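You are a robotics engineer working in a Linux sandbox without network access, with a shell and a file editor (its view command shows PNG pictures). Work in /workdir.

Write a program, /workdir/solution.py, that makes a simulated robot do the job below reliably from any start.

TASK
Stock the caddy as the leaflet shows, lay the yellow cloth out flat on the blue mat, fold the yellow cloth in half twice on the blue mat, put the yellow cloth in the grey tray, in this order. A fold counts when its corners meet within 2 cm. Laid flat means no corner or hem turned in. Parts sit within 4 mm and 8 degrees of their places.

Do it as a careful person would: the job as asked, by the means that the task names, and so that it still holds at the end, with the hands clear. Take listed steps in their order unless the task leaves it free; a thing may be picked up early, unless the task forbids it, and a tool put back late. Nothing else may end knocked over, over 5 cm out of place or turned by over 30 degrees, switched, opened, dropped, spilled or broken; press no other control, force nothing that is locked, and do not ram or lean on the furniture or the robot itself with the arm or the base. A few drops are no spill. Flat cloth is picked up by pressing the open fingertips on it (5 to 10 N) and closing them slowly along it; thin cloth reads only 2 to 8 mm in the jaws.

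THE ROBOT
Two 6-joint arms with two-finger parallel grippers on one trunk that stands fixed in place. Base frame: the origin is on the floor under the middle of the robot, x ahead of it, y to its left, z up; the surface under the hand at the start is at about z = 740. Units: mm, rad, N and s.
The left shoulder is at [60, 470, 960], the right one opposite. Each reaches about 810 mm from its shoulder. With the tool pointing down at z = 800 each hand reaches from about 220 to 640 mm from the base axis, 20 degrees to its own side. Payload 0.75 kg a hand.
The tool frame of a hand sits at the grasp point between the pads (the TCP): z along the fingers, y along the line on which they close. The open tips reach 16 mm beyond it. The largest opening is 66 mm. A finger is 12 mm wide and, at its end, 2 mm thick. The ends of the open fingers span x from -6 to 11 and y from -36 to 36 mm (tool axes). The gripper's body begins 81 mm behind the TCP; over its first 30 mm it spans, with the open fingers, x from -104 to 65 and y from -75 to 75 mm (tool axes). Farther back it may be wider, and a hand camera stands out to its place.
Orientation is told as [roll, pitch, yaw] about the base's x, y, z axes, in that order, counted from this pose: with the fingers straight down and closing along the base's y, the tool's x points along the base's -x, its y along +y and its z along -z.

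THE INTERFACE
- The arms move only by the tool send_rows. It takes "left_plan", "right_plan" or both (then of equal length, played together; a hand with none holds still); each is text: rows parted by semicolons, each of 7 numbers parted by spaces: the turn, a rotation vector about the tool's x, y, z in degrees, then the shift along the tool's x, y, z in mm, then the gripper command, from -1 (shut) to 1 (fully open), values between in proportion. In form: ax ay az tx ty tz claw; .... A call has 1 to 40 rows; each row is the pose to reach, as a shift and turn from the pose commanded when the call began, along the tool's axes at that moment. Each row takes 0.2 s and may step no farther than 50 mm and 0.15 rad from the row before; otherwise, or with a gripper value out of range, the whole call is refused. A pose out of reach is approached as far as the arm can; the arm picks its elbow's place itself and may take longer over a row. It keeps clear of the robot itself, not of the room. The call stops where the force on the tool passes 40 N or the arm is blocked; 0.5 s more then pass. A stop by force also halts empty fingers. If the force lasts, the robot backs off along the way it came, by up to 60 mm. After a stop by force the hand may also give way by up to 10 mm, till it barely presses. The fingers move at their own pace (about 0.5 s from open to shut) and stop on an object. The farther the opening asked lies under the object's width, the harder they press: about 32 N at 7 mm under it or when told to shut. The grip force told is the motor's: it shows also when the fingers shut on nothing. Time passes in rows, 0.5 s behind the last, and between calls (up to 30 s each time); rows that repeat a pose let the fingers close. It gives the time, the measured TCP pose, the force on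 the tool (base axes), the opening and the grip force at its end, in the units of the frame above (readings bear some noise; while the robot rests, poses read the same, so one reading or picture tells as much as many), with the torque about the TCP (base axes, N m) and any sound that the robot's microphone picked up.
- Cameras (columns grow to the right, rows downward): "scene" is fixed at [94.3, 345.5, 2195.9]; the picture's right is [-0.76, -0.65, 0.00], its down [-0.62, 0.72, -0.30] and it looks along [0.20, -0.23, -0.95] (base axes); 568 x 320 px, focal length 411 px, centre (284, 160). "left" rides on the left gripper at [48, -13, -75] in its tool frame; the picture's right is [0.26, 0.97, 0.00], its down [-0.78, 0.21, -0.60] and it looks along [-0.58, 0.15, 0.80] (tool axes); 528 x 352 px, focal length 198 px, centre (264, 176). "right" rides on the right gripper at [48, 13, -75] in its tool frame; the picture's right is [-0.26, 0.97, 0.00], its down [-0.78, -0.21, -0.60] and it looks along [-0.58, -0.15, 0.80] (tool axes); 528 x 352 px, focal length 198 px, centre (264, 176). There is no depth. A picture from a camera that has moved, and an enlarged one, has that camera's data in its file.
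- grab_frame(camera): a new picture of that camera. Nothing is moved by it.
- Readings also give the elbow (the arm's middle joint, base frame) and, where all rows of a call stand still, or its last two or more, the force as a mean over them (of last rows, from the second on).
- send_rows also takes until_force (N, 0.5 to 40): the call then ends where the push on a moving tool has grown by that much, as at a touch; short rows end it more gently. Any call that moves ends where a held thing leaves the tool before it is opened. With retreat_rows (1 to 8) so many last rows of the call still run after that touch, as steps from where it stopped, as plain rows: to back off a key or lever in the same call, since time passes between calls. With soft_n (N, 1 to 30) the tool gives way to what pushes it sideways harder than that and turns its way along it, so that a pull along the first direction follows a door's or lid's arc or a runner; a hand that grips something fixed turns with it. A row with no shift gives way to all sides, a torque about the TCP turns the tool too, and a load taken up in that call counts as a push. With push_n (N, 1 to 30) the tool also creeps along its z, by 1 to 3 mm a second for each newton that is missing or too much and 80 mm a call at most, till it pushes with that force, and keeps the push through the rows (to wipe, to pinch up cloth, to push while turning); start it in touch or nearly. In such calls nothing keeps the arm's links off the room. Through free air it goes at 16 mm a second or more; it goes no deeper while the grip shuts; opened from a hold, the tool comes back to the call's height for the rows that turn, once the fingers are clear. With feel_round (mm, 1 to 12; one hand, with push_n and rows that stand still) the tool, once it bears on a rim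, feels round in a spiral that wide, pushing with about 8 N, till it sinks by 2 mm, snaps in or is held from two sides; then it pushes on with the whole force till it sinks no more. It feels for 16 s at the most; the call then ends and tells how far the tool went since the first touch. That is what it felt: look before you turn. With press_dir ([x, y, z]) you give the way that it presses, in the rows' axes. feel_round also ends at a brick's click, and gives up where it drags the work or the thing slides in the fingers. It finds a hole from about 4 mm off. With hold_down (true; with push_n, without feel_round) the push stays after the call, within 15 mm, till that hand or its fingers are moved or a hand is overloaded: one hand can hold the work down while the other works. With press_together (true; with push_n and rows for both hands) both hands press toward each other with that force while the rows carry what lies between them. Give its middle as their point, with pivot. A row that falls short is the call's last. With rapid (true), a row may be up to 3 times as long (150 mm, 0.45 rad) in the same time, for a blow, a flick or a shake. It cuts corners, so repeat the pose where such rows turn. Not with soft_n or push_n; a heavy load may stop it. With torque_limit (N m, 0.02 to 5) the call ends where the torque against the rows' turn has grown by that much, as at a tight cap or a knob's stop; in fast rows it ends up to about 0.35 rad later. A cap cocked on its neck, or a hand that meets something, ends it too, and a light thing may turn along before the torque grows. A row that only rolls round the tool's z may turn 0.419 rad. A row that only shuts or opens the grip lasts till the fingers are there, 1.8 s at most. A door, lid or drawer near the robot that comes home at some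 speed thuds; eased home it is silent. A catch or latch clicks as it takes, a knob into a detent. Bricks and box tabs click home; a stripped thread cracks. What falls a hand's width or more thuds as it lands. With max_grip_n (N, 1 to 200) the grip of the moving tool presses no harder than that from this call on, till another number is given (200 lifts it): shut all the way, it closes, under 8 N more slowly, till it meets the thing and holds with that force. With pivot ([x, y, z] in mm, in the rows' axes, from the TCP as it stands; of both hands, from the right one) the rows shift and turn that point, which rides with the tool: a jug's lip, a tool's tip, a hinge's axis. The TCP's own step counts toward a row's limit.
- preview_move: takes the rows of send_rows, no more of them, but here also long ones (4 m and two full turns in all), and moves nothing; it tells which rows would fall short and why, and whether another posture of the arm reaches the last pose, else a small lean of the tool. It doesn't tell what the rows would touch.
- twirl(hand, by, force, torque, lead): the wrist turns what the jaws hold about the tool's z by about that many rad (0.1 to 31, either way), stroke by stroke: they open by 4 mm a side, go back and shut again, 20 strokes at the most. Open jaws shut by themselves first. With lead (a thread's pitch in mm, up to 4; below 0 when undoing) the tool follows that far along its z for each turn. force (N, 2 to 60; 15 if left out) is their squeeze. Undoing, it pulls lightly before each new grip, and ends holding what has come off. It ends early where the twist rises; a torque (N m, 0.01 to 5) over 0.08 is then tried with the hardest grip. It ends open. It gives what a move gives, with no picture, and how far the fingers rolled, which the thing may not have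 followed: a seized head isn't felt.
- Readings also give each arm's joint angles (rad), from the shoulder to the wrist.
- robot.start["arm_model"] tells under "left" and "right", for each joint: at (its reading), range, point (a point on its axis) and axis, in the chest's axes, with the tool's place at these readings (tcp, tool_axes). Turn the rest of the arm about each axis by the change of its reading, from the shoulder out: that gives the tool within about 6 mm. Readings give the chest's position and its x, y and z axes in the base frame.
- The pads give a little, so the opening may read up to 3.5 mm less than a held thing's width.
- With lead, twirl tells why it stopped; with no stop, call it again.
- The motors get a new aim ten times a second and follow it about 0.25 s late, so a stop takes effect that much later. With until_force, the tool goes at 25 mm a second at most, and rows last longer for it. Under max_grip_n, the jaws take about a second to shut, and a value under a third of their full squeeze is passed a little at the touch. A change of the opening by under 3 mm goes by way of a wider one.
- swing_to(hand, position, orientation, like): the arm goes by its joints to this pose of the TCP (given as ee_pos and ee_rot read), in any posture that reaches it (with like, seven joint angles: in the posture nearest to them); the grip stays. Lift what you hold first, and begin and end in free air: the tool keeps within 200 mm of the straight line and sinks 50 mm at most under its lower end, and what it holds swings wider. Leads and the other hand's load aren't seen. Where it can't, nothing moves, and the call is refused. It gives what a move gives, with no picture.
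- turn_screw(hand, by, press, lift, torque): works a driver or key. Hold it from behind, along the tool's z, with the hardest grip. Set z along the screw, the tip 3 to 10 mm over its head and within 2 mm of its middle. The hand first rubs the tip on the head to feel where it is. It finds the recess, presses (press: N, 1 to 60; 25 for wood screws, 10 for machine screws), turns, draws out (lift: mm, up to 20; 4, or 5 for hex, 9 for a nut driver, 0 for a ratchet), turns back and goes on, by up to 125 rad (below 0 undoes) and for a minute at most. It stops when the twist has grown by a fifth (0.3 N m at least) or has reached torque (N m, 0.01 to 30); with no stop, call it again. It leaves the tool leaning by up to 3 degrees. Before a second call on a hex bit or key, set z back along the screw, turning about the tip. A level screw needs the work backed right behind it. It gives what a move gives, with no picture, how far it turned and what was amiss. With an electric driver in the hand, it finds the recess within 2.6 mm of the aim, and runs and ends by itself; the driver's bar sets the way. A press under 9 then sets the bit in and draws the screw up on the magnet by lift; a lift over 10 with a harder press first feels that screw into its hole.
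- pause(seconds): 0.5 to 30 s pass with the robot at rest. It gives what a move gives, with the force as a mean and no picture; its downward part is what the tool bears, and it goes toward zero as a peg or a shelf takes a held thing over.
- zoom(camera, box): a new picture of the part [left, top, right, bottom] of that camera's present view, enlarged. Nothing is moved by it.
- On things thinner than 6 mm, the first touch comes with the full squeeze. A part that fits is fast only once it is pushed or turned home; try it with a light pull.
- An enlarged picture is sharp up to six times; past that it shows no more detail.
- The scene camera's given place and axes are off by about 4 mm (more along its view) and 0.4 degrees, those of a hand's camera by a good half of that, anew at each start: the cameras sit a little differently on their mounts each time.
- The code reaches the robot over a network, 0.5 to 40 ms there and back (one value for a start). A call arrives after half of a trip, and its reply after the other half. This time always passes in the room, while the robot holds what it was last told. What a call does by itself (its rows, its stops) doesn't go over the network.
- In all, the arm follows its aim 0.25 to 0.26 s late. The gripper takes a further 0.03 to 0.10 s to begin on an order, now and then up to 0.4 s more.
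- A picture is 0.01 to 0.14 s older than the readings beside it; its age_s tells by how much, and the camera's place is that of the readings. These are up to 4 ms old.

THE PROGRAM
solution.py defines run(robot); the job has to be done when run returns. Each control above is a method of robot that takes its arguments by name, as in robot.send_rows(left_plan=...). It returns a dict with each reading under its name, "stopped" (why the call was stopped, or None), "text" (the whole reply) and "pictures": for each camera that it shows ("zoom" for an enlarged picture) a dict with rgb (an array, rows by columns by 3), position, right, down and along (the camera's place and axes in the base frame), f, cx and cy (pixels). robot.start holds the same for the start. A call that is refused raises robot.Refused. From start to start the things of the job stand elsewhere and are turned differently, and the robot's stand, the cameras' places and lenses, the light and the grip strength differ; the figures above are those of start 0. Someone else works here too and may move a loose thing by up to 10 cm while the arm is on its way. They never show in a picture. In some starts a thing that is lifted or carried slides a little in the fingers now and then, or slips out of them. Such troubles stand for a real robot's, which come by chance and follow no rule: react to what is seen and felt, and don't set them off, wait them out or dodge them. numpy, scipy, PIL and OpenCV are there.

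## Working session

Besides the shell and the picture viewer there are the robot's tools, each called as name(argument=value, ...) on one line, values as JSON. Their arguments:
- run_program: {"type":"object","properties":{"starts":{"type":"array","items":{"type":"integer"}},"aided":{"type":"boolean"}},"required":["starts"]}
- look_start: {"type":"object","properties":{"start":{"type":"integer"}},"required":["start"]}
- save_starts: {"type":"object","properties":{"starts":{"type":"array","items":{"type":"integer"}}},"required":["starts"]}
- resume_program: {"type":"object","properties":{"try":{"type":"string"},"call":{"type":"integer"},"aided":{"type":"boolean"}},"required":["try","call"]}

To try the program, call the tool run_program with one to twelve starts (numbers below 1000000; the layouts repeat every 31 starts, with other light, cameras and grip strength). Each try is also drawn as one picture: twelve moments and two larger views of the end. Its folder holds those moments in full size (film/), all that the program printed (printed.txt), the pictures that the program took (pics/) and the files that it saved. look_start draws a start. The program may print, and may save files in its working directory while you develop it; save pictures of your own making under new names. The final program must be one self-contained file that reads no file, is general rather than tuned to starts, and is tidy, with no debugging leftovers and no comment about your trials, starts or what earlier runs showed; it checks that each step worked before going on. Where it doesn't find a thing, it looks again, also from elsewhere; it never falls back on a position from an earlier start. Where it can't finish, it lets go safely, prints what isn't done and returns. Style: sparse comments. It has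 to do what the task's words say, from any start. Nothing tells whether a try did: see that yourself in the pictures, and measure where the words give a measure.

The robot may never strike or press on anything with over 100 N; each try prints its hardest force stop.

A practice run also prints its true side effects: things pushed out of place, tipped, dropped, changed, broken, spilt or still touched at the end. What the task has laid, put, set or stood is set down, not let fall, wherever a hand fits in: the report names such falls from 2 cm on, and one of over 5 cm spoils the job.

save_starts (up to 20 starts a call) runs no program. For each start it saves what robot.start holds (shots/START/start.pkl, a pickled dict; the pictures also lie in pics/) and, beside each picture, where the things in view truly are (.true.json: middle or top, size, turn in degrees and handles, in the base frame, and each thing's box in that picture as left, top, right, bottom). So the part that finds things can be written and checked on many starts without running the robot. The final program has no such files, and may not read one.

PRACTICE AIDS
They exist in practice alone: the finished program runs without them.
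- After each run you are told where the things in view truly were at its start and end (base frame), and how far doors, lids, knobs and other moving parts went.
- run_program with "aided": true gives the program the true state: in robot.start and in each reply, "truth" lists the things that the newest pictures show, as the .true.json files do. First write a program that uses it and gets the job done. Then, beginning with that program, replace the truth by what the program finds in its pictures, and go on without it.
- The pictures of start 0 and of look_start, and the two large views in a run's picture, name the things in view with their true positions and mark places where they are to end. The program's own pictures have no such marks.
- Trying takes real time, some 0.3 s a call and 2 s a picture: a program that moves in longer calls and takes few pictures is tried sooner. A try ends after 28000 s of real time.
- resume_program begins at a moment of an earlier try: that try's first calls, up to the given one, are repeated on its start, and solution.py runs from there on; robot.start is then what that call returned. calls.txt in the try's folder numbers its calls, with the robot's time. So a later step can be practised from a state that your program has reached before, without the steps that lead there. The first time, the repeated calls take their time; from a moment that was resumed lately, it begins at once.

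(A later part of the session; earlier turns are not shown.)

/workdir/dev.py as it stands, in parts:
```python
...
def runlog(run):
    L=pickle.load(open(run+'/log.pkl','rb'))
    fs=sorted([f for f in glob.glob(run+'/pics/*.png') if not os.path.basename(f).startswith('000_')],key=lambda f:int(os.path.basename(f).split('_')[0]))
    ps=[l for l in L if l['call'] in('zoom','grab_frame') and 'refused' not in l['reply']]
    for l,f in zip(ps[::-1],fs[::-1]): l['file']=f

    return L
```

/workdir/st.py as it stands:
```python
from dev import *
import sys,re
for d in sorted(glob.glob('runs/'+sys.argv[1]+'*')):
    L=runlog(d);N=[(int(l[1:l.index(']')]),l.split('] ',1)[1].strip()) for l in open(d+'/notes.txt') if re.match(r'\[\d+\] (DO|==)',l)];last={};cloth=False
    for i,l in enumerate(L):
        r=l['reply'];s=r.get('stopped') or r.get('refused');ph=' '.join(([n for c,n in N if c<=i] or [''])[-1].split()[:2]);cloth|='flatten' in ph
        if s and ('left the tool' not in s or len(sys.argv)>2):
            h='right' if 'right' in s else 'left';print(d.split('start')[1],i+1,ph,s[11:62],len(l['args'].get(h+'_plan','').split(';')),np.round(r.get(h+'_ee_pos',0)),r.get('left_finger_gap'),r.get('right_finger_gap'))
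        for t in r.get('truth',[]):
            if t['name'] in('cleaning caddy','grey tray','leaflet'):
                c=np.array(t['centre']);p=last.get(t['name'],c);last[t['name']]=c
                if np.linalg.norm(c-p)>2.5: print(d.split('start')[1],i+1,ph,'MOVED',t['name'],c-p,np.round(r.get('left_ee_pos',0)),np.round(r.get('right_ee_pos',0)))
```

```bash
cd /workdir && sed -n 284,380p src/cloth.py; cat sq.py | head -40; cat ff.py
```

```text
            arm.goal = shifted(arm.goal, (arm.tool[2, 3] - arm.goal[2, 3]) * UP)
        note('nipped', [arm.gap for arm in plan], [(tips(arm.tool) - tips(plan[arm][1])).round().tolist() for arm in plan], [a.force.round().tolist() for a in plan])

    def pinch(self, plan, tolerance):
        """Take the cloth at the planned grips and lift it a little. True if every hand caught it."""
        self.travel_all({arm: way[0] for arm, way in above(plan, 55).items()}, opening=OPEN)
        if not all(self.unmoved(arm, grip, tolerance) for arm, (grip, _) in plan.items()):
            return False
        self.nip(plan)
        down = {arm: [shifted(arm.goal, 4 * UP)] for arm in plan}
        if self.holding(plan):
            self.body.follow({arm: [shifted(arm.goal, 20 * UP)] for arm in plan}, speed=80)
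            if self.holding(plan):
                return True
        note('MISSED', [arm.gap for arm in plan])
        self.body.follow(down, speed=80)
        self.release(plan)
        return False

    @staticmethod
    def holding(arms):
        return all(arm.grips and arm.gap < 20 for arm in arms)

    def release(self, arms):
        self.body.jaws(arms, 56, 2, sink=-4.)
        self.body.follow({arm: [arm.within_reach(shifted(arm.goal, 45 * UP))] for arm in arms}, speed=90)

    def stroke(self, shape, corner, outward, deep, thickness=0):
        """Pin the cloth with one fingertip, that deep within a corner, while the other brushes out over it."""
        reach = min(deep + 8, OPEN)
        plan = self.plan_pinch([Grip(shape, corner + (reach / 2 - deep) * outward, [perp(outward)], reach, .3, .06 * reach * outward)])
        for arm, (_, T) in (plan or {}).items():
            slide = T[:3, 1] * np.sign(T[:2, 1] @ outward) * (reach / 2 - 2)
            self.travel_all({arm: shifted(T, 35 * UP - slide)}, opening=4)
            self.body.correct(arm)
            self.body.move(arm, shifted(T, (2 + thickness) * UP - slide), speed=60)
            self.body.press({arm: [(shifted(arm.goal, 1.2 * t * slide), 7, 4 + t * (reach - 4))
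                                   for t in np.clip(np.arange(-3, 10) / 8, 0, 1)]})
            note('stroked', tips(arm.tool) - tips(arm.goal), arm.force, arm.gap)
            self.body.move(arm, arm.within_reach(shifted(T, 40 * UP)), speed=90)

    def trace(self, arms, way, rows):
        """Lead the fingertips through rows of (ahead along `way`, apart, height, tilt, downward force, opening)."""
        spots = {arm: tips(arm.goal)[:2] for arm in arms}
        middle = np.mean(list(spots.values()), 0)
        paths = {arm: [at(p + row[0] * way + row[1] * unit(p - middle), MAT_TOP + row[2]) for row in rows]
                 for arm, p in spots.items()}
        ways = self.steer(paths, {arm: [tilted(arm.goal, way, row[3]) for row in rows] for arm in arms}, 12)
        if not self.body.press({arm: [(T, *row[4:]) for T, row in zip(ways[arm], rows)] for arm in arms}):
            self.release(arms)

    def settle(self, arms, way):
        """Let go of a hem that lies as it was picked up, and press flat what the jaws have raised."""
        rows = [(-1, 0, 18, 0, 0, 0), *((-2, 0, 11 + o / 14, 0, 0, o) for o in (0, 0, 28, 56, 56)), (-2, 0, 50, 0, 0, 56)]
        for ahead, apart in ((-4, 0), (11, 8)):
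            rows += [(ahead, apart, z, 0, force, 4) for z, force in (
                (50, 0), (46, 0), (32, 0), (20, 0), (10, 0), (3, 4), (3, 7), (3, 7), (20, 0), (45, 0))]
        self.trace(arms, way, rows)

    def unhook(self, arms, way, thickness, pins=(22,)):
        """Let go of a hem that has been turned over. Then one fingertip pins the cloth while the other brushes it out."""
        rows = [(1, 0, thickness + 9, TILT, 0, o) for o in (0, 0, 8, 16, 24, 24)]
        rows += [(ahead, 0, thickness + z, TILT, 0, 24) for ahead, z in ((7, 13), (13, 16), (19, 24), (16, 42), (0, 46))]
        self.trace(arms, way, rows)
        state(self.world, arms, 'let go')  # DEV
        rows = []
        for pin in pins:
            rows += [(-pin, 0, thickness + z, -.05, 0, 4) for z in (44, 30, 16, 6)]
            rows += [(32 * t - pin, 0, thickness - 1, -.05, 7, 4 + 60 * t) for t in np.clip(np.arange(-2, 11) / 9, 0, 1)]
            rows += [(32 - pin, 0, thickness + z, 0, 0, 64) for z in (15, 45)]
        self.trace(arms, way, rows)
        state(self.world, arms, 'dabbed')  # DEV

    def steer(self, paths, wanted, firm=0.):
        """Poses along the fingertips' paths, as near to the wanted attitudes as reach and room allow.

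        `firm` tells how much it matters that the line on which the jaws close keeps its wanted slope."""
        def strain(arm, off):
            T = posed(paths[arm][k], wanted[arm][k] + off)
            q, others = arm.joints(T), {**poses, arm: T}
            roll = rolls[arm] + wrap(q[5] - rolls[arm])
            excess = [(norm(drawn_back(T, WRIST)[:3, 3] - arm.shoulder) - REACH + 8) / 2, 20 * (.42 - q[4]),
                      20 * (q[4] - 1.9), 20 * (abs(q[3]) - 1.85), 20 * (abs(roll) - 2.8), (22 - self.room(arm, T, 20)) / 3,
                      (MAT_TOP + 16 - np.vstack(arm.shape(T, 20, 0)[2:])[:, 2].min()) / 3,
                      (30 - self.apart(others, 20)) / 4 if len(paths) > 1 else 0, 20 * (arm.limits[1, 0] + .1 - q[1]),
                      firm * abs(T[2, 1] - posed(UP, wanted[arm][k])[2, 1])]
            return np.square(np.maximum(excess, 0)).sum() + 4 * norm(off) ** 2 + 8 * norm(off - before[arm]) ** 2

        offs, ways = {}, {arm: [] for arm in paths}
        for arm in paths:
            offs[arm] = wrap(attitude(arm.goal) - wanted[arm][0])
        for k in range(len(next(iter(paths.values())))):
            before, rolls = dict(offs), {arm: arm.joints([arm.goal, *way][-1])[5] for arm, way in ways.items()}
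            poses = {arm: posed(paths[arm][k], wanted[arm][k] + offs[arm]) for arm in paths}
            for step, arm in itertools.product((.24, .16, .1, .06, .03), paths):
                offs[arm] = min(offs[arm] + step * np.r_[np.zeros((1, 3)), np.eye(3), -np.eye(3)],
                                key=lambda off: strain(arm, off))
# sq.py size cols run:from:to ... : top views labelled with the op that led to them
from dev import *
import sys,re
S=int(sys.argv[1]);ims=[];M=int(os.environ.get('M',70))
for a in sys.argv[3:]:
    r,lo,hi=a.split(':');d=glob.glob('runs/'+r.replace('_','_start'))[0];op=''
    N=[(int(l[1:l.index(']')]),l.split('] ',1)[1]) for l in open(d+'/notes.txt') if re.match(r'\[\d+\] ',l)];prev=0
    T=sorted(glob.glob(d+'/**/top_*.png',recursive=True),key=lambda f:int(f.split('_')[-1][:-4]));T={int(f.split('_')[-1][:-4]):f for f in T}
    for c,f in T.items():
        op=' '.join(t.split()[1] if t[0]=='D' else 'x' for k,t in N if (t.startswith('DO') and (prev<k<=c if 'stroke' in t else prev<=k<c)) or (t.startswith('MISSED') and prev<=k<c));prev=c
        if int(lo)<=c<=int(hi):
            p=cv2.resize(cv2.imread(f)[M:-M,M:-M,::-1],(S,S),interpolation=cv2.INTER_AREA);cv2.putText(p,'%s:%d %s'%(r[4:],c,op),(3,12),0,.42,(255,255,255),1);ims.append(p)
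save('v/a.png',tile(ims,int(sys.argv[2])))
# ff.py size NNN_K:call... : the top view before and at that call, cropped to the cloth
from dev import *
import sys
S=int(sys.argv[1]);ims=[[],[]]
for a in sys.argv[2:]:
    r,c=a.split(':');d='runs/'+r.replace('_','_start');T=sorted(glob.glob(d+'/top_*.png'),key=lambda f:int(f.split('_')[-1][:-4]))
    k=[i for i,f in enumerate(T) if int(f.split('_')[-1][:-4])<=int(c)][-1]
    for row,f in zip(ims,T[k-1:k+1]):
        p=cv2.imread(f)[...,::-1].astype(float);y=(p[...,0]-p[...,2]>60)&(p[...,1]-p[...,2]>50);n,l,st,ce=cv2.connectedComponentsWithStats(np.uint8(y));j=1+st[1:,4].argmax()
        m=np.median(p[y],0);p[y]=m+(p[y]-m)*2.2;q=cv2.getRectSubPix(np.uint8(np.clip(p,0,255)),(330,330 if row is ims[0] else 200),tuple(ce[j]));q=cv2.resize(q,None,fx=S/330,fy=S/330,interpolation=cv2.INTER_AREA);cv2.putText(q,r[4:]+f[-8:-4],(3,12),0,.42,(255,255,255),1);row.append(q)
save('v/a.png',np.vstack([np.hstack(r) for r in ims]))
```

```bash
cd /workdir && python3 st.py 113; grep -n "=====" runs/113_start229/notes.txt | cut -c1-220 | head -20; echo; grep -n "=====" runs/113_start233/notes.txt | cut -c1-220 | head -20
```

```text
229 717 ===== turned MOVED cleaning caddy [ 3. -1.  9.] [465. -39. 836.] [ 451. -134.  779.]
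229 718 ===== turned row 4 (left hand): the force on the tool passed its 14 [474. -38. 837.] 8.4 15.9
229 718 ===== turned MOVED cleaning caddy [-3.  4. -9.] [474. -38. 837.] [ 454. -137.  768.]
230 499 ===== fold2 row 4 (right hand): the force on the tool passed it 32 [315. -83. 852.] 63.8 55.9
233 294 ===== turned row 12 (right hand): the arm was blocked; the comma 26 [455. -52. 777.] 64.4 64.4
233 669 ===== flatten ft hand): the arm was blocked (hand on the other ar 1 [458.  63. 878.] 63.5 65.5
233 673 ===== flatten  way there; nothing moved 1 0 None None
233 702 ===== flatten row 3 (left hand): the force on the tool passed its 3 [449.  81. 887.] 63.5 66.0
233 707 ===== flatten row 3 (left hand): the arm was blocked (hand on the 3 [420. 112. 894.] 63.5 66.0
233 708 ===== flatten row 2 (left hand): the arm was blocked (arm near th 5 [420. 112. 894.] 63.5 66.0
233 709 ===== flatten  way there; nothing moved 1 0 None None
233 839 ===== turned row 13 (right hand): the arm was blocked; the comma 26 [450. -54. 776.] 63.7 66.0
234 166 == flux MOVED cleaning caddy [ 2. -3.  0.] [331. 137. 802.] [ 331. -636. 1032.]
235 640 DO chord row 4 (left hand): the force on the tool passed its 17 [595.  63. 770.] 1.6 1.6
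235 670 DO tip row 13 (right hand): the force on the tool passed i 22 [446. -34. 978.] 56.4 2.5
235 671 DO tip row 4 (right hand): the force on the tool passed it 12 [416. -35. 933.] 56.4 2.5
235 686 DO chord row 3 (left hand): the force on the tool passed its 18 [593.  52. 771.] 2.8 1.6
235 705 DO tip row 4 (left hand): the force on the tool passed its 17 [572.  65. 782.] 2.2 56.4
235 720 DO chord row 3 (left hand): the force on the tool passed its 17 [560.  78. 763.] 2.5 1.9
235 736 DO tip row 10 (right hand): the force on the tool passed i 21 [456. -52. 956.] 55.5 1.9
249 430 ===== flat row 4 (left hand): the force on the tool passed its 10 [292. 107. 762.] 21.2 21.2
251 399 ===== fold2 row 4 (right hand): the force on the tool passed it 36 [329. -45. 839.] 64.3 55.8
244:[234] ===== flatten 247.00
312:[351] ===== flat 3d [277. 275. 280. 278.] xy [276. 275. 280. 278.] diag [398. 386.] sides [275. 274. 271. 274.] ang [117.  91. 117. 110.] area 279.76
340:[384] ===== fold1 3d [ 18. 273.  14. 281.] xy [  7. 272.   9. 280.] diag [282. 272.] sides [126. 285. 130. 286.] ang [ 84. 109.  93. 120.] area 196.63
350:[408] ===== turned 3d [  7. 279.  14. 283.] xy [  5. 279.   9. 283.] diag [287. 276.] sides [237. 132. 276. 135.] ang [105. 114. 133. 101.] area 191.22
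351:[408] ===== flatten 651.20
374:[453] ===== flat 3d [279. 278. 265. 278.] xy [279. 277. 264. 278.] diag [392. 384.] sides [261. 272. 275. 273.] ang [106. 103. 101. 112.] area 278.12
398:[484] ===== fold1 3d [ 19. 274.  82. 276.] xy [ 15. 274.  82. 276.] diag [273. 272.] sides [113. 270. 134. 271.] ang [104. 111. 106.  85.] area 184.94
404:[496] ===== turned 3d [ 16. 279.  86. 274.] xy [ 11. 279.  86. 274.] diag [271. 279.] sides [270. 120. 278. 135.] ang [ 76. 113. 109.  98.] area 187.05
406:[498] ===== flatten 858.50
517:[648] ===== flat 3d [268. 270. 277. 280.] xy [268. 270. 277. 280.] diag [400. 375.] sides [264. 277. 276. 270.] ang [ 95. 116. 106. 130.] area 277.40
541:[670] ===== fold1 3d [ 19. 253.   8. 252.] xy [ 15. 253.   8. 252.] diag [261. 244.] sides [134. 284. 136. 262.] ang [102. 107. 103. 110.] area 196.19
551:[694] ===== turned 3d [ 20. 273.   8. 270.] xy [ 17. 273.   8. 270.] diag [281. 262.] sides [277. 135. 282. 130.] ang [121. 100. 102.  99.] area 197.23
578:[726] ===== fold2 3d [25. 23.  7. 19.] xy [16. 17.  7. 19.] diag [20. 26.] sides [141. 141. 146. 131.] ang [126. 104. 109. 106.] area 146.25
607:[737] ===== tidy 3d [25. 23.  7. 19.] xy [16. 17.  7. 19.] diag [20. 26.] sides [142. 143. 146. 131.] ang [124. 100. 102. 103.] area 146.29

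214:[198] ===== flatten 217.80
262:[261] ===== flat 3d [280. 283. 281. 264.] xy [280. 283. 281. 264.] diag [397. 386.] sides [279. 274. 268. 277.] ang [109. 108. 104. 106.] area 276.88
286:[283] ===== fold1 3d [278.  13. 279.  11.] xy [278.   7. 279.   6.] diag [282. 275.] sides [133. 280. 130. 278.] ang [115. 109. 113. 109.] area 197.59
290:[289] ===== turned 3d [277.  13. 277.  11.] xy [277.   7. 277.   6.] diag [282. 273.] sides [281. 133. 286. 131.] ang [ 98. 116. 109. 103.] area 197.77
318:[323] ===== fold2 3d [17.  4. 20.  7.] xy [17.  4. 20.  6.] diag [23. 14.] sides [143. 142. 132. 136.] ang [120. 110. 109. 110.] area 144.65
408:[351] ===== tidy 3d [17.  4. 20.  7.] xy [17.  4. 20.  6.] diag [23. 14.] sides [138. 141. 134. 138.] ang [130. 110.  96.  96.] area 142.35
420:[355] ===== flatten 529.50
1584:[803] ===== flat 3d [284. 280. 280. 284.] xy [284. 280. 280. 284.] diag [402. 396.] sides [279. 275. 281. 280.] ang [104. 105.  98. 103.] area 281.67
1608:[828] ===== fold1 3d [285.  12. 282.   4.] xy [285.   6. 281.   4.] diag [287. 280.] sides [134. 276. 132. 281.] ang [100. 114. 113. 110.] area 199.47
1612:[834] ===== turned 3d [284.  12. 282.   4.] xy [284.   6. 282.   4.] diag [287. 280.] sides [279. 133. 278. 132.] ang [116. 105. 123. 100.] area 199.19
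1624:[857] ===== fold2 3d [259.  24. 251.   4.] xy [259.  16. 250.   4.] diag [260. 251.] sides [251. 129. 275. 131.] ang [113. 106. 112. 109.] area 193.22
1625:[857] ===== flatten 1124.10
1701:[957] ===== flat 3d [278. 270. 277. 265.] xy [278. 270. 276. 265.] diag [387. 384.] sides [268. 274. 265. 274.] ang [ 93. 116. 103. 100.] area 277.40
```

```bash
cd /workdir && sed -n 290,345p runs/113_start233/notes.txt | cut -c1-200; echo ...; sed -n 420,470p runs/113_start233/notes.txt | cut -c1-200; sed -n 292,300p runs/113_start233/calls.txt | cut -c1-200
```

```text
[289] ===== turned 3d [277.  13. 277.  11.] xy [277.   7. 277.   6.] diag [282. 273.] sides [281. 133. 286. 131.] ang [ 98. 116. 109. 103.] area 197.77
[291] gap 3.61 [137.62 282.75]
[293] gap 12.26 [140.45 282.75]
[293] plan 19.75 [('left', [312.0, 1.0], 0, 3, 40), ('right', [305.0, -96.0], 8, 34, 40)]
[294] CUT stopped in row 12 (right hand): the arm was blocked; the commanded pose is now the measured one
[294] UNJAM
[299] unmoved 0.955
[300] unmoved 1.91
[304] nipped [3.2, 5.3] [[11.0, -5.0, 1.0], [13.0, 4.0, 1.0]] [[-5.0, 5.0, 17.0], [-6.0, -2.0, 14.0]]
[305] up tips [[329, -2, 767], [325, -94, 771]] C [[327, 24, 781], [338, 17, 790], [580, 7, 754], [577, 10, 745]]
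[305] gaps [2.3, 2.8]
[306] layers 2.30 0 462 480
[306] steer room [46, 46] apart 32.94 short [0, 0] end [[0, 0, 0], [0, 0, 0]]
[307] mid tips [[261, 3, 870], [255, -91, 869]] C [[270, 26, 883], [276, 25, 886], [458, 6, 754], [456, 10, 745]]
[309] corner [[ 432.   21.] [ 425. -118.]] [[25. -8.] [22. nan]]
[309] steer room [60, 60] apart 33.25 short [0, 0] end [[0, -6, 0], [0, 0, 0]]
[310] mid tips [[366, -9, 828], [361, -102, 830]] C [[376, 15, 836], [385, 11, 837], [458, 7, 754], [455, 10, 745]]
[312] corner [[ 457.   12.] [ 447. -127.]] [[ 0. nan] [ 0.  3.]]
[312] steer room [60, 60] apart 48.23 short [0, 0] end [[4, -16, -9], [0, -2, -3]]
[313] mid tips [[404, -10, 791], [397, -101, 793]] C [[414, 18, 794], [419, 18, 794], [458, 7, 753], [455, 10, 745]]
[315] corner [[ 457.   15.] [ 448. -123.]] [[ 0. nan] [-1.  1.]]
[315] steer room [58, 60] apart inf short [0, 0] end [[5, -13, -9], [-2, -1, -2]]
[316] mid tips [[423, -9, 768], [421, -100, 767]] C [[431, 20, 773], [436, 21, 769], [459, 6, 754], [455, 10, 744]]
[316] steer room [44, 60] apart inf short [0, 0] end [[6, -5, -4], [-1, 0, -1]]
[317] let go tips [[430, -5, 794], [422, -105, 791]] C [[443, 23, 750], [447, 22, 746], [461, 7, 752], [456, 11, 744]]
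[317] steer room [21, 60] apart 55.60 short [0, 0] end [[0, 1, 0], [0, 1, 0]]
[319] dabbed tips [[439, -5, 791], [435, -107, 788]] C [[435, 18, 744], [439, 18, 743], [454, 5, 748], [448, 7, 744]]
[323] cloth [[435  17 744] [439  17 743] [454   4 748] [448   6 744]] 0.27 759.00 area 144.65 [17  4 20  7]
[323] ===== fold2 3d [17.  4. 20.  7.] xy [17.  4. 20.  6.] diag [23. 14.] sides [143. 142. 132. 136.] ang [120. 110. 109. 110.] area 144.65
[325] gap 25.61 [152.03 145.4 ]
[326] CUT ]
left hand out of reach, approached as far as the arm can: row 12 (row 12: the arm would meet the other arm; short by 4.0 mm and 0.0 rad)
right_ee_pos: [443.6, -14.4, 856.8]
right_ee_rot: [
[326] UNJAM
[327] CUT ]
left hand out of reach, approached as far as the arm can: row 1 (row 1: the arm would meet the other arm; short by 19.0 mm and 0.017 rad)
right_ee_pos: [443.8, -14.7, 856.5]
right_ee_rot: 
[328] CUT ]
left hand out of reach, approached as far as the arm can: row 1 (row 1: the arm would meet the other arm; short by 17.0 mm and 0.035 rad)
right_ee_pos: [443.3, -14.4, 856.3]
right_ee_rot: 
[329] CUT ]
left hand out of reach, approached as far as the arm can: row 1 (row 1: the arm would meet the other arm; short by 15.0 mm and 0.035 rad)
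right_ee_pos: [443.1, -14.4, 856.3]
right_ee_rot: 
[330] stroked [-11.86  -4.69  -1.33] [-5.4  4.1 -0.2] 63.50
[331] CUT ]
left hand out of reach, approached as far as the arm can: row 3 (row 3: the arm would meet the other arm; short by 5.0 mm and 0.017 rad)
right_ee_pos: [458.0, -27.8, 855.9]
right_ee_rot: [
[332] CUT ]
left hand out of reach, approached as far as the arm can: row 1 (row 1: the arm would meet the other arm; short by 9.0 mm and 0.017 rad)
right_ee_pos: [458.1, -27.9, 855.8]
right_ee_rot: [
...
[355] ===== flatten 529.50
[355] flaw 201.97 [138. 141. 134. 138.] [13.  2.  4.  2.] over -81.55 [-51.  24.]
[355] moves [(0.033, 'tip', 0), (0.032, 'tip', 0), (0.01, 'tip', 0)] [1.0, 1.0, 1.0, 0.25]
[356] CUT 
right hand out of reach, approached as far as the arm can: row 1 (row 1: the arm would meet the other arm; short by 24.0 mm and 0.035 rad)
right joints allow a turn about the tool's z of: [
[356] UNJAM
[357] CUT 
right hand out of reach, approached as far as the arm can: row 1 (row 1: the arm would meet the other arm; short by 32.0 mm and 0.035 rad)
right joints allow a turn about the tool's z of: [
[358] CUT 
right hand out of reach, approached as far as the arm can: row 1 (row 1: the arm would meet the other arm; short by 23.0 mm and 0.035 rad)
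right joints allow a turn about the tool's z of: [
[359] unmoved 1.91
[360] CUT 
right hand out of reach, approached as far as the arm can: row 2 (row 2: the arm would meet the other arm; short by 6.0 mm and 0.157 rad)
right joints allow a turn about the tool's z of: [0
[361] CUT 
right hand out of reach, approached as far as the arm can: row 1 (row 1: the arm would meet the other arm; short by 5.0 mm and 0.105 rad)
right joints allow a turn about the tool's z of: [0
[362] CUT 
right hand out of reach, approached as far as the arm can: row 1 (row 1: the arm would meet the other arm; short by 8.0 mm and 0.017 rad)
right joints allow a turn about the tool's z of: [0
[363] CUT 
right hand out of reach, approached as far as the arm can: row 1 (row 1: the arm would meet the other arm; short by 21.0 mm and 0.035 rad)
right joints allow a turn about the tool's z of: [
[363] STOPPED None
[364] nipped [0.0] [[26.0, -26.0, 95.0]] [[4.0, -2.0, -1.0]]
[364] MISSED [0.0]
[365] CUT 
right hand out of reach, approached as far as the arm can: row 1 (row 1: the arm would meet the other arm; short by 12.0 mm and 0.017 rad)
right joints allow a turn about the tool's z of: [
[366] CUT 
right hand out of reach, approached as far as the arm can: row 2 (row 2: the arm would meet the other arm; short by 3.0 mm and 0.0 rad)
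right joints allow a turn about the tool's z of: [0.5
[367] CUT 
right hand out of reach, approached as far as the arm can: row 1 (row 1: the arm would meet the other arm; short by 39.0 mm and 0.052 rad)
right joints allow a turn about the tool's z of: [
[368] CUT ]
left hand out of reach, approached as far as the arm can: row 1 (row 1: the arm would meet the other arm; short by 9.0 mm and 0.017 rad)
right_ee_pos: [455.2, -26.3, 854.1]
right_ee_rot: [
[368] UNJAM
[369] CUT ]
left hand out of reach, approached as far as the arm can: row 1 (row 1: the arm would meet the other arm; short by 28.0 mm and 0.035 rad)
right_ee_pos: [455.1, -26.3, 854.9]
right_ee_rot: 
[370] CUT ]
left hand out of reach, approached as far as the arm can: row 1 (row 1: the arm would meet the other arm; short by 20.0 mm and 0.035 rad)
right_ee_pos: [455.2, -26.3, 855.2]
right_ee_rot: 
292 432.9 s send_rows
293 432.9 s zoom
294 436.6 s send_rows
295 437.7 s send_rows
296 441.4 s send_rows
297 442.6 s send_rows
298 445.1 s send_rows
299 445.1 s grab_frame
300 445.2 s grab_frame
```

```bash
cd /workdir && cat src/core.py
```

```text
"""Stock the cleaning caddy, then spread, fold and tray the yellow cloth."""
import contextlib
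import functools
import itertools
import re

import cv2
import numpy as np
from scipy.spatial import cKDTree
from scipy.spatial.transform import Rotation

HANDS = ('left', 'right')
UP = np.array([0., 0., 1.])
TABLE = 740.
MAT_TOP = TABLE + 2
OPEN = 66.
TIP = 16.


class Failed(Exception):
    pass


# ---------------------------------------------------------------- geometry

def norm(v):
    return np.linalg.norm(v, axis=-1)


def unit(v):
    v = np.asarray(v, float)
    return v / (norm(v)[..., None] + 1e-12)


def at(xy, z):
    return np.array([xy[0], xy[1], z], float)


def heading(v):
    return np.arctan2(v[1], v[0])


def toward(angle):
    return np.array([np.cos(angle), np.sin(angle)])


def perp(v):
    return np.array([-v[1], v[0]])


def wrap(angle, period=2 * np.pi):
    return (angle + period / 2) % period - period / 2


def rot(x, y=None, z=None):
    return cv2.Rodrigues(np.array(x if y is None else [x, y, z], float))[0]


def rotvec(R):
    return Rotation.from_matrix(R).as_rotvec()


def pose(p=(0, 0, 0), R=np.eye(3)):
    T = np.eye(4)
    T[:3, :3], T[:3, 3] = R, p
    return T


def nudge(x):
    return pose(x[:3], rot(x[3:6]))


def inv(T):
    return pose(-T[:3, :3].T @ T[:3, 3], T[:3, :3].T)


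def apply(T, X):
    return np.asarray(X, float) @ T[:3, :3].T + T[:3, 3]


def shifted(T, d):
    return pose(T[:3, 3] + d, T[:3, :3])


def drawn_back(T, distance):
    return shifted(T, -distance * T[:3, 2])


def blend(A, B, t):
    turn = rotvec(A[:3, :3].T @ B[:3, :3])
    return pose(A[:3, 3] + t * (B[:3, 3] - A[:3, 3]), A[:3, :3] @ rot(t * turn))


def resampled(poses, count):
    places = np.arange(1, count) * (len(poses) - 1) / count
    return [blend(poses[int(t)], poses[int(t) + 1], t % 1) for t in places] + poses[-1:]


def leaning(p, yaw, lean):
    """Tool at p, its jaws closing level and across yaw, its fingers leaning toward yaw."""
    return pose(p, rot(0, 0, yaw) @ rot(0, -lean, 0) @ DOWN)


def tips(T):
    return T[:3, 3] + TIP * T[:3, 2]


def camera_pose(picture):
    axes = np.array([picture['right'], picture['down'], picture['along']]).T
    return pose(picture['position'], Rotation.from_matrix(axes).as_matrix())


# ---------------------------------------------------------------- arms

UPPER = np.array([59.55, 0., 300.])
FORE = 300.
WRIST = 199.8
FLANGE = np.array([[0., 0., 1.], [0., 1., 0.], [-1., 0., 0.]])
DOWN = np.diag([-1., 1., -1.])
REACH = 590.
STIFFNESS = np.array([43., 265., 227., 78., 37., 10.])
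FRICTION = np.array([.002, .011, .008, .001, .003, .001])


def block(low, high, counts):
    """Points through a solid between two rectangles, each given as (z, x0, x1, y0, y1)."""
    u, v, w = (g.ravel() for g in np.meshgrid(*[np.linspace(0, 1, n) for n in counts]))
    z, x0, x1, y0, y1 = np.outer(low, 1 - w) + np.outer(high, w)
    return np.c_[x0 + u * (x1 - x0), y0 + v * (y1 - y0), z]


@functools.lru_cache(None)
def hand_shape(side, gap):
    """Convex pieces of a hand in its tool frame; the first two are the fingers' ends."""
    g, cam = gap / 2, -13 if side == 'left' else 13
    end = block((TIP, -6, 6, g, g + 2), (-45, -29, 29, g + 5, g + 27), (4, 2, 7))
    root = block((-45, -29, 29, g + 5, g + 27), (-72, -24, 24, g + 5, g + 28), (4, 2, 3))
    return [end, end * [1, -1, 1], root, root * [1, -1, 1],
            block((-72, -22, 22, -75, 75), (-97, -22, 22, -75, 75), (4, 11, 2)),
            block((-73, 22, 66, cam - 11, cam + 11), (-96, 22, 66, cam - 11, cam + 11), (4, 3, 2)),
            block((-103, -105, -28, -24, 24), (-148, -105, -28, -24, 24), (6, 4, 3)),
            block((-97, -30, 30, -28, 28), (-225, -30, 30, -32, 32), (3, 3, 6))]


class Arm:
    """Kinematics of one arm, as its motors read it and as it truly stands."""

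    def __init__(self, side, model, chest):
        self.side = side
        self.shoulder = np.array(model['point'][1]) + np.round(chest)
        self.limits = np.delete(np.array(model['range']), 2, 0)
        self.error = np.zeros(21)
        self.mount = None
        self.read = self.aim = self.goal = None
        self.gap = self.opening = OPEN
        self.way = np.zeros(6)
        self.trim = np.zeros(6)
        self.adrift = False

    def elbow(self, q):
        return self.shoulder + rot(0, 0, q[0]) @ rot(0, q[1], 0) @ UPPER

    def forward(self, q):
        R = rot(0, 0, q[0]) @ rot(0, q[1], 0)
        p = self.shoulder + R @ UPPER
        R = R @ rot(0, q[2] - np.pi / 2, 0) @ rot(q[3], 0, 0)
        p = p + R[:, 0] * FORE
        R = R @ rot(0, q[4], 0) @ rot(q[5], 0, 0)
        return pose(p + R[:, 0] * WRIST, R @ FLANGE)

    def joints(self, T):
        w = T[:3, 3] - WRIST * T[:3, 2] - self.shoulder
        upper = norm(UPPER)
        d = np.clip(norm(w), 50, upper + FORE - 1)
        slope = np.arctan2(norm(w[:2]), w[2])
        a = slope - np.arccos((upper ** 2 + d * d - FORE ** 2) / (2 * upper * d))
        b = slope + np.arccos((FORE ** 2 + d * d - upper ** 2) / (2 * FORE * d))
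        a -= np.arctan2(UPPER[0], UPPER[2])
        M = (rot(0, 0, heading(w)) @ rot(0, b - np.pi / 2, 0)).T @ T[:3, :3] @ FLANGE.T
        return np.array([heading(w), a, b - a, np.arctan2(M[1, 0], -M[2, 0]),
                         np.arccos(np.clip(M[0, 0], -1, 1)), np.arctan2(M[0, 1], M[0, 2])])

    def reaches(self, T):
        q, spare = self.joints(T), [.15, .08, .15, .15, .15, .15]
        return (norm(T[:3, 3] - WRIST * T[:3, 2] - self.shoulder) < REACH + 3 and q[4] > .15 and abs(q[3]) < 1.9
                and (q > self.limits[:, 0] + spare).all() and (q < self.limits[:, 1] - spare).all())

    def true_pose(self, q, error=None):
        e = self.error if error is None else error
        base = pose(self.shoulder) @ nudge(e[6:12]) @ pose(-self.shoulder)
        bend = e[12:15] * np.sin([q[1] + .2, q[1] + q[2], q[1] + q[2] + q[4]])
        return base @ self.forward(q + e[:6] + [0, bend[0], bend[1], 0, bend[2], 0])

    def camera_on_tool(self, error=None):
        e = self.error if error is None else error
        return self.mount @ nudge(e[15:21])

    def joints_for(self, T):
        guess = T
        for _ in range(4):
            q = self.joints(guess)
            guess = self.forward(q) @ inv(self.true_pose(q)) @ T
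        return self.joints(guess)

    @property
    def q(self):
        return self.joints(self.read)

    @property
    def tool(self):
        return self.true_pose(self.q)

    def shape(self, T, gap, links=4):
        """Convex pieces of the hand and of so many links behind it, in the base frame."""
        q = self.joints(T)
        pieces = [apply(T, piece) for piece in hand_shape(self.side, round(gap))]
        chain = [T[:3, 3] - WRIST * T[:3, 2], self.elbow(q),
                 self.shoulder + rot(0, 0, q[0]) @ rot(0, q[1], 0) @ (UPPER * UP),
                 self.shoulder, at(self.shoulder, TABLE + 60)]
        for a, b, r in zip(chain, chain[1:], (32, 45, 35, 75)[:links]):
            along, across = unit(b - a), at(perp(toward(q[0])), 0)
            frame = pose(a, np.c_[np.cross(across, along), across, along])
            pieces.append(apply(frame, block((-20, -r, r, -r - 14, r + 14),
                                             (norm(b - a) + 20, -r, r, -r - 14, r + 14), (2, 3, 7))))
        return pieces

    def guarded(self, T, gap):
        """Points on hand and forearm as the robot's own guard against collisions reckons them: by the readings."""
        return cKDTree(np.vstack(self.shape(self.forward(self.joints_for(T)), gap, 1)))

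    def lead(self, q, way):
        """How far the motors must aim past q to beat gravity and friction."""
        out = np.sin(q[1] + .2)
        sag = np.array([0, -.007 - .016 * out, -.008 * np.sin(q[1] + q[2]), 0, 0, 0])
        return sag + way * FRICTION * [1, .5 + out, 1, 1, 1, 1] + self.trim

    def bend_for(self, q, force):
        """How far the motors must aim past q for the fingertips to press down with this force."""
        rise = np.array([tips(self.forward(q + d))[2] for d in np.eye(6) * 1e-3]) - tips(self.forward(q))[2]
        return -force * rise / STIFFNESS

    def aim_for(self, q, before, force=0.):
        self.way = np.clip(self.way + (q - before) / .003, -1, 1)
        return self.forward(q + self.lead(q, self.way) + (self.bend_for(q, force) if force else 0))

    @property
    def grips(self):
        return self.gap > self.opening + .5

    def bearing(self, p):
        return heading(np.asarray(p)[:2] - self.shoulder[:2])

    def pointing(self, p, yaw=None, lean=0., length=WRIST):
        """Tool at p, fingers down, leaning outward by at least `lean` and as far as reach needs."""
        b = self.bearing(p)
        R = rot(0, 0, b if yaw is None else yaw) @ DOWN
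        axis = at(-perp(toward(b)), 0)
        while lean < 1.2 and norm(p - length * (rot(lean * axis) @ R)[:, 2] - self.shoulder) > REACH:
            lean += .01
        return pose(p, rot(lean * axis) @ R)

    def tips_at(self, p, yaw=None, lean=0.):
        """As pointing, for the point between the fingertips."""
        T = self.pointing(p, yaw, lean, WRIST + TIP)
        return shifted(T, -TIP * T[:3, 2])

    def route(self, A, B):
        """A straight way from A to B on which the wrist stays within its range."""
        qa, qb = self.joints(A), self.joints(B)
        n = int(max(norm(B[:3, 3] - A[:3, 3]) / 40, abs(qb - qa).max() / .22)) + 1
        return [self.within_reach(pose(blend(A, B, t)[:3, 3], self.forward(qa + t * (qb - qa))[:3, :3]))
                for t in np.arange(1, n) / n] + [B]

    def within_reach(self, T):
        w = T[:3, 3] - WRIST * T[:3, 2] - self.shoulder
        return shifted(T, -unit(w * [1, 1, 0]) * max(0, norm(w) - REACH))


class Body:
    """The robot's controls in terms of true tool poses."""

    def __init__(self, robot):
        self.robot = robot
        start = robot.start
        self.arms = {h: Arm(h, start['arm_model'][h], start['chest position']) for h in HANDS}
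        self.left, self.right = self.arms['left'], self.arms['right']
        self.take(start)
        for arm in self.arms.values():
            arm.aim = arm.goal = arm.read
            arm.mount = inv(arm.read) @ camera_pose(start['pictures'][arm.side])

    def take(self, reply):
        self.reply = reply
        for h, arm in self.arms.items():
            R = Rotation.from_euler('xyz', reply[h + '_ee_rot']).as_matrix() @ DOWN
            arm.read = pose(reply[h + '_ee_pos'], R)
            arm.gap = reply[h + '_finger_gap']
            arm.force = np.array(reply.get(h + '_mean force', reply[h + '_contact_force']))

    def swing(self, arm, T):
        """Go by the joints, which also tells anew what pose is commanded."""
        q = arm.joints_for(T)
        arm.way = np.sign(q - arm.q)
        arm.trim[:] = 0
        aim = arm.forward(q + arm.lead(q, arm.way))
        sign = -1 if arm.side == 'left' else 1
        self.take(self.robot.swing_to(
            hand=arm.side, position=aim[:3, 3].tolist(),
            orientation=Rotation.from_matrix(aim[:3, :3] @ DOWN).as_euler('xyz').tolist(),
            like=np.insert(q * [sign, 1, 1, sign, 1, sign], 2, 0).tolist()))
        arm.aim, arm.goal, arm.adrift = aim, T, False

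    def play(self, rows, rapid=False):
        """rows: for each arm a list of (aimed pose, opening). True if all of them ran."""
        gripping = [arm for arm in rows if arm.grips and rows[arm][-1][1] <= arm.opening]
        while all(rows.values()):
            rows, plans = self.within_limits(rows, 3 if rapid else 1), {'rapid': True} if rapid else {}
            for arm, steps in rows.items():
                lines = []
                for T, opening in steps[:40]:
                    D = inv(arm.aim) @ T
                    numbers = [*np.degrees(rotvec(D[:3, :3])), *D[:3, 3], 2 * opening / OPEN - 1]
                    lines.append(' '.join('%.3f' % v for v in numbers))
                plans[arm.side + '_plan'] = '; '.join(lines)
            self.take(self.robot.send_rows(**plans))
            stopped = self.reply['stopped']
            slip = re.search(r'row (\d+).*left the tool', stopped or '')
            short = re.search(r'out of reach.*?row (\d+)', self.reply['text'])
            done = int((slip or short or [0, 40])[1])
            for arm, steps in rows.items():
                arm.aim, arm.opening = steps[:done][-1]
                if stopped or arm.side + ' hand out of reach' in self.reply['text']:
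                    arm.aim, arm.adrift = arm.read, True
            if short or stopped and not (slip and all(arm.grips for arm in gripping)):
                note('CUT', stopped or self.reply['text'][short.start() - 12:][:190])
                for arm in rows:
                    arm.goal = arm.tool
                return False
            rows = {arm: steps[done:] for arm, steps in rows.items()}
        return True

    def follow(self, paths, speed=150., opening=None, rest=0):
        """Lead the arms together through their lists of poses."""
        count = max(len(path) for path in paths.values())
        paths = {arm: resampled([arm.goal, *path], count) for arm, path in paths.items()}
        rows = {arm: [] for arm in paths}
        last = {arm: (arm.goal, arm.q) for arm in paths}
        for k in range(count):
            moves = [inv(last[arm][0]) @ path[k] for arm, path in paths.items()]
            n = max(max(norm(D[:3, 3]) / (.2 * speed), norm(rotvec(D[:3, :3])) / .12) for D in moves)
            n = max(1, int(np.ceil(n)))
            for arm, path in paths.items():
                begin, before = last[arm]
                for i in range(1, n + 1):
                    q = arm.joints_for(blend(begin, path[k], i / n))
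                    rows[arm].append(arm.aim_for(q, before))
                    before = q
                last[arm] = path[k], before
        for arm, aims in rows.items():
            arm.goal = paths[arm][-1]
            rows[arm] = [(T, arm.opening if opening is None else opening) for T in aims + aims[-1:] * rest]
        return self.play(rows)

    @staticmethod
    def within_limits(rows, scale):
        fine = {arm: [(arm.aim, arm.opening)] for arm in rows}
        for row in zip(*rows.values()):
            steps = [inv(fine[arm][-1][0]) @ T for arm, (T, _) in zip(rows, row)]
            n = 1 + int(max(max(norm(D[:3, 3]) / 49, norm(rotvec(D[:3, :3])) / .145) for D in steps) / scale)
            for arm, (T, opening) in zip(rows, row):
                begin = fine[arm][-1][0]
                fine[arm] += [(blend(begin, T, i / n), opening) for i in range(1, n + 1)]
        return {arm: steps[1:] for arm, steps in fine.items()}

    def move(self, arm, *poses, **options):
        return self.follow({arm: poses}, **options)

    def correct(self, *arms, share=1.):
        """From now on, make up for what these arms, free in the air, miss their goals by."""
        for arm in arms:
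            arm.trim = np.clip(arm.trim + share * (arm.joints_for(arm.goal) - arm.q), -.04, .04)

    def jaws(self, arms, opening, steps=1, sink=0.):
        """Open or shut in even steps; rows that also move the hand keep an even pace."""
        shares = np.arange(1, steps + 1) / steps
        return self.play({arm: [(shifted(arm.aim, -sink * t * UP), arm.opening + t * (opening - arm.opening))
                                for t in [*shares, 1]] for arm in arms})

    def press(self, stages):
        """stages: for each arm a list of (pose, downward force, opening), a row each."""
        rows = {arm: [] for arm in stages}
        for arm, steps in stages.items():
            before = arm.joints_for(arm.goal)
            for arm.goal, force, opening in steps:
                q = arm.joints_for(arm.goal)
                rows[arm].append((arm.aim_for(q, before, force), opening))
                before = q
        return self.play(rows)
```

```bash
cd /workdir && python3 - <<'E'
from dev import *
L=runlog('113_start233')
print(L[0].keys())
for c in list(range(289,299))+list(range(323,358))+[668,669,672,673,700,701,702,707,708,709,710,711,712,713]:
    e=L[c-1]; r=e.get('reply',e)
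    try: print(c,e.get('name'),np.round(r['left_ee_pos']),np.round(r['left_ee_rot'],1),np.round(r['right_ee_pos']),np.round(r['right_ee_rot'],1),str(r.get('stopped'))[:30])
    except Exception as x: print(c,e.get('name'),x)
E
```

```text
Traceback (most recent call last):
  File "<stdin>", line 2, in <module>
  File "/workdir/dev.py", line 32, in runlog
    L=pickle.load(open(run+'/log.pkl','rb'))
                  ~~~~^^^^^^^^^^^^^^^^^^^^^
FileNotFoundError: [Errno 2] No such file or directory: '113_start233/log.pkl'
```

```bash
cd /workdir && python3 - <<'E'
from dev import *
L=runlog('runs/113_start233')
print(L[0].keys())
for c in list(range(289,299))+list(range(323,338))+[351,355,356,668,669,672,673,700,701,702,707,708,709,710,711,712,713]:
    e=L[c-1]; r=e.get('reply',e)
    try: print(c,e.get('name'),np.round(r['left_ee_pos']),np.round(r['left_ee_rot'],1),np.round(r['right_ee_pos']),np.round(r['right_ee_rot'],1),str(r.get('stopped'))[:30])
    except Exception as x: print(c,e.get('name'),x)
E
grep -c "CUT" runs/113_*/notes.txt; grep -c UNJAM runs/113_*/notes.txt; ls runs/113_start233/film
```

```text
dict_keys(['call', 'args', 'reply', 'real'])
289 None 'left_ee_pos'
290 None [460. 470. 990.] [ 0.1  0.  -0.1] [561.  -4. 860.] [-0.4  0.3  2.9] None
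291 None 'left_ee_pos'
292 None [322.   6. 859.] [ 0.   0.  -0.9] [561.  -4. 860.] [-0.4  0.3  2.9] None
293 None 'left_ee_pos'
294 None [320.   6. 839.] [ 0. -0. -0.] [455. -52. 777.] [-0.4 -0.2  2.6] stopped in row 12 (right hand)
295 None [310.  24. 878.] [ 0.  -0.1 -0. ] [455. -52. 777.] [-0.4 -0.2  2.6] None
296 None [319.  -3. 824.] [-0.1 -0.   1.4] [456. -51. 777.] [-0.4 -0.2  2.6] None
297 None [319.  -3. 824.] [-0.1 -0.   1.4] [442. -66. 813.] [-0.4 -0.2  2.6] None
298 None [319.  -3. 824.] [-0.1 -0.   1.4] [307. -98. 819.] [-0.1 -0.6  1.8] None
323 None 'left_ee_pos'
324 None [460. 471. 990.] [ 0.   0.  -0.1] [438.  -7. 860.] [-0.   0.1  3.1] None
325 None 'left_ee_pos'
326 None [432.  85. 840.] [ 0.1 -0.2 -0.8] [444. -14. 857.] [-0.   0.1  3.1] None
327 None [432.  84. 840.] [ 0.1 -0.2 -0.8] [444. -15. 856.] [-0.   0.1  3.1] None
328 None [432.  84. 839.] [ 0.1 -0.2 -0.7] [443. -14. 856.] [-0.   0.1  3.1] None
329 None [431.  85. 839.] [ 0.1 -0.2 -0.7] [443. -14. 856.] [-0.   0.1  3.1] None
330 None [447. 102. 840.] [ 0.1 -0.1 -0.8] [440. -12. 856.] [-0.   0.1  3.1] None
331 None [462.  77. 840.] [ 0.1 -0.2 -0.8] [458. -28. 856.] [-0.   0.1  3.1] None
332 None [462.  77. 840.] [ 0.1 -0.2 -0.8] [458. -28. 856.] [-0.   0.1  3.1] None
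333 None [462.  77. 839.] [ 0.1 -0.2 -0.8] [458. -28. 856.] [-0.   0.1  3.1] None
334 None [462.  77. 839.] [ 0.1 -0.2 -0.8] [458. -28. 856.] [-0.   0.1  3.1] None
335 None [461.  76. 839.] [ 0.1 -0.2 -0.8] [457. -29. 856.] [-0.   0.1  3. ] None
336 None [461.  76. 839.] [ 0.1 -0.2 -0.8] [457. -29. 856.] [-0.   0.1  3. ] None
337 None 'left_ee_pos'
351 None [460.  76. 840.] [ 0.1 -0.2 -0.8] [458. -28. 856.] [-0.   0.1  3.1] None
355 None 'left_ee_pos'
356 None [460.  75. 840.] [ 0.1 -0.2 -0.8] [458. -29. 857.] [-0.   0.1  3.1] None
668 None [458.  63. 878.] [ 0.1 -0.2 -0.8] [443. -23. 889.] [-0.1  0.   2.8] None
669 None [458.  63. 878.] [ 0.1 -0.2 -0.8] [443. -23. 889.] [-0.1  0.1  2.8] stopped (left hand): the arm w
672 None [430.  77. 930.] [ 0.1 -0.2 -0.9] [444. -23. 890.] [-0.1  0.1  2.8] None
673 None 'left_ee_pos'
700 None [465.  69. 892.] [ 0.1 -0.3 -0.9] [415. -12. 885.] [-0.1 -0.1  1.7] None
701 None [460.  72. 901.] [ 0.1 -0.2 -0.8] [413.  -9. 893.] [-0.1 -0.1  1.7] None
702 None [449.  81. 887.] [ 0.1 -0.2 -0.9] [412. -13. 885.] [-0.1 -0.   1.7] stopped in row 3 (left hand): 
707 None [420. 112. 894.] [ 0.1 -0.  -0.9] [411.  -7. 895.] [-0.1 -0.1  1.8] stopped in row 3 (left hand): 
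708 None [420. 112. 894.] [ 0.1 -0.  -0.9] [411.  -7. 895.] [-0.1 -0.1  1.8] stopped in row 2 (left hand): 
709 None 'left_ee_pos'
710 None [419. 114. 887.] [ 0.1 -0.  -0.9] [352. -82. 838.] [-0.  -0.1  1.4] None
711 None 'left_ee_pos'
712 None [419. 114. 887.] [ 0.1 -0.  -0.9] [352. -86. 803.] [-0.  -0.   1.4] None
713 None [419. 114. 887.] [ 0.1 -0.  -0.9] [348. -93. 763.] [-0.  -0.   1.3] None
runs/113_start229/notes.txt:9
runs/113_start230/notes.txt:8
runs/113_start231/notes.txt:0
runs/113_start232/notes.txt:5
runs/113_start233/notes.txt:320
runs/113_start234/notes.txt:0
runs/113_start235/notes.txt:14
runs/113_start236/notes.txt:0
runs/113_start248/notes.txt:0
runs/113_start249/notes.txt:1
runs/113_start250/notes.txt:0
runs/113_start251/notes.txt:10
runs/113_start229/notes.txt:1
runs/113_start230/notes.txt:2
runs/113_start231/notes.txt:0
runs/113_start232/notes.txt:1
runs/113_start233/notes.txt:74
runs/113_start234/notes.txt:0
runs/113_start235/notes.txt:2
runs/113_start236/notes.txt:0
runs/113_start248/notes.txt:0
runs/113_start249/notes.txt:0
runs/113_start250/notes.txt:0
runs/113_start251/notes.txt:3
00_0s.png
01_52s.png
02_87s.png
03_147s.png
04_206s.png
05_348s.png
06_487s.png
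07_701s.png
08_821s.png
09_1016s.png
10_1198s.png
11_1401s.png
```

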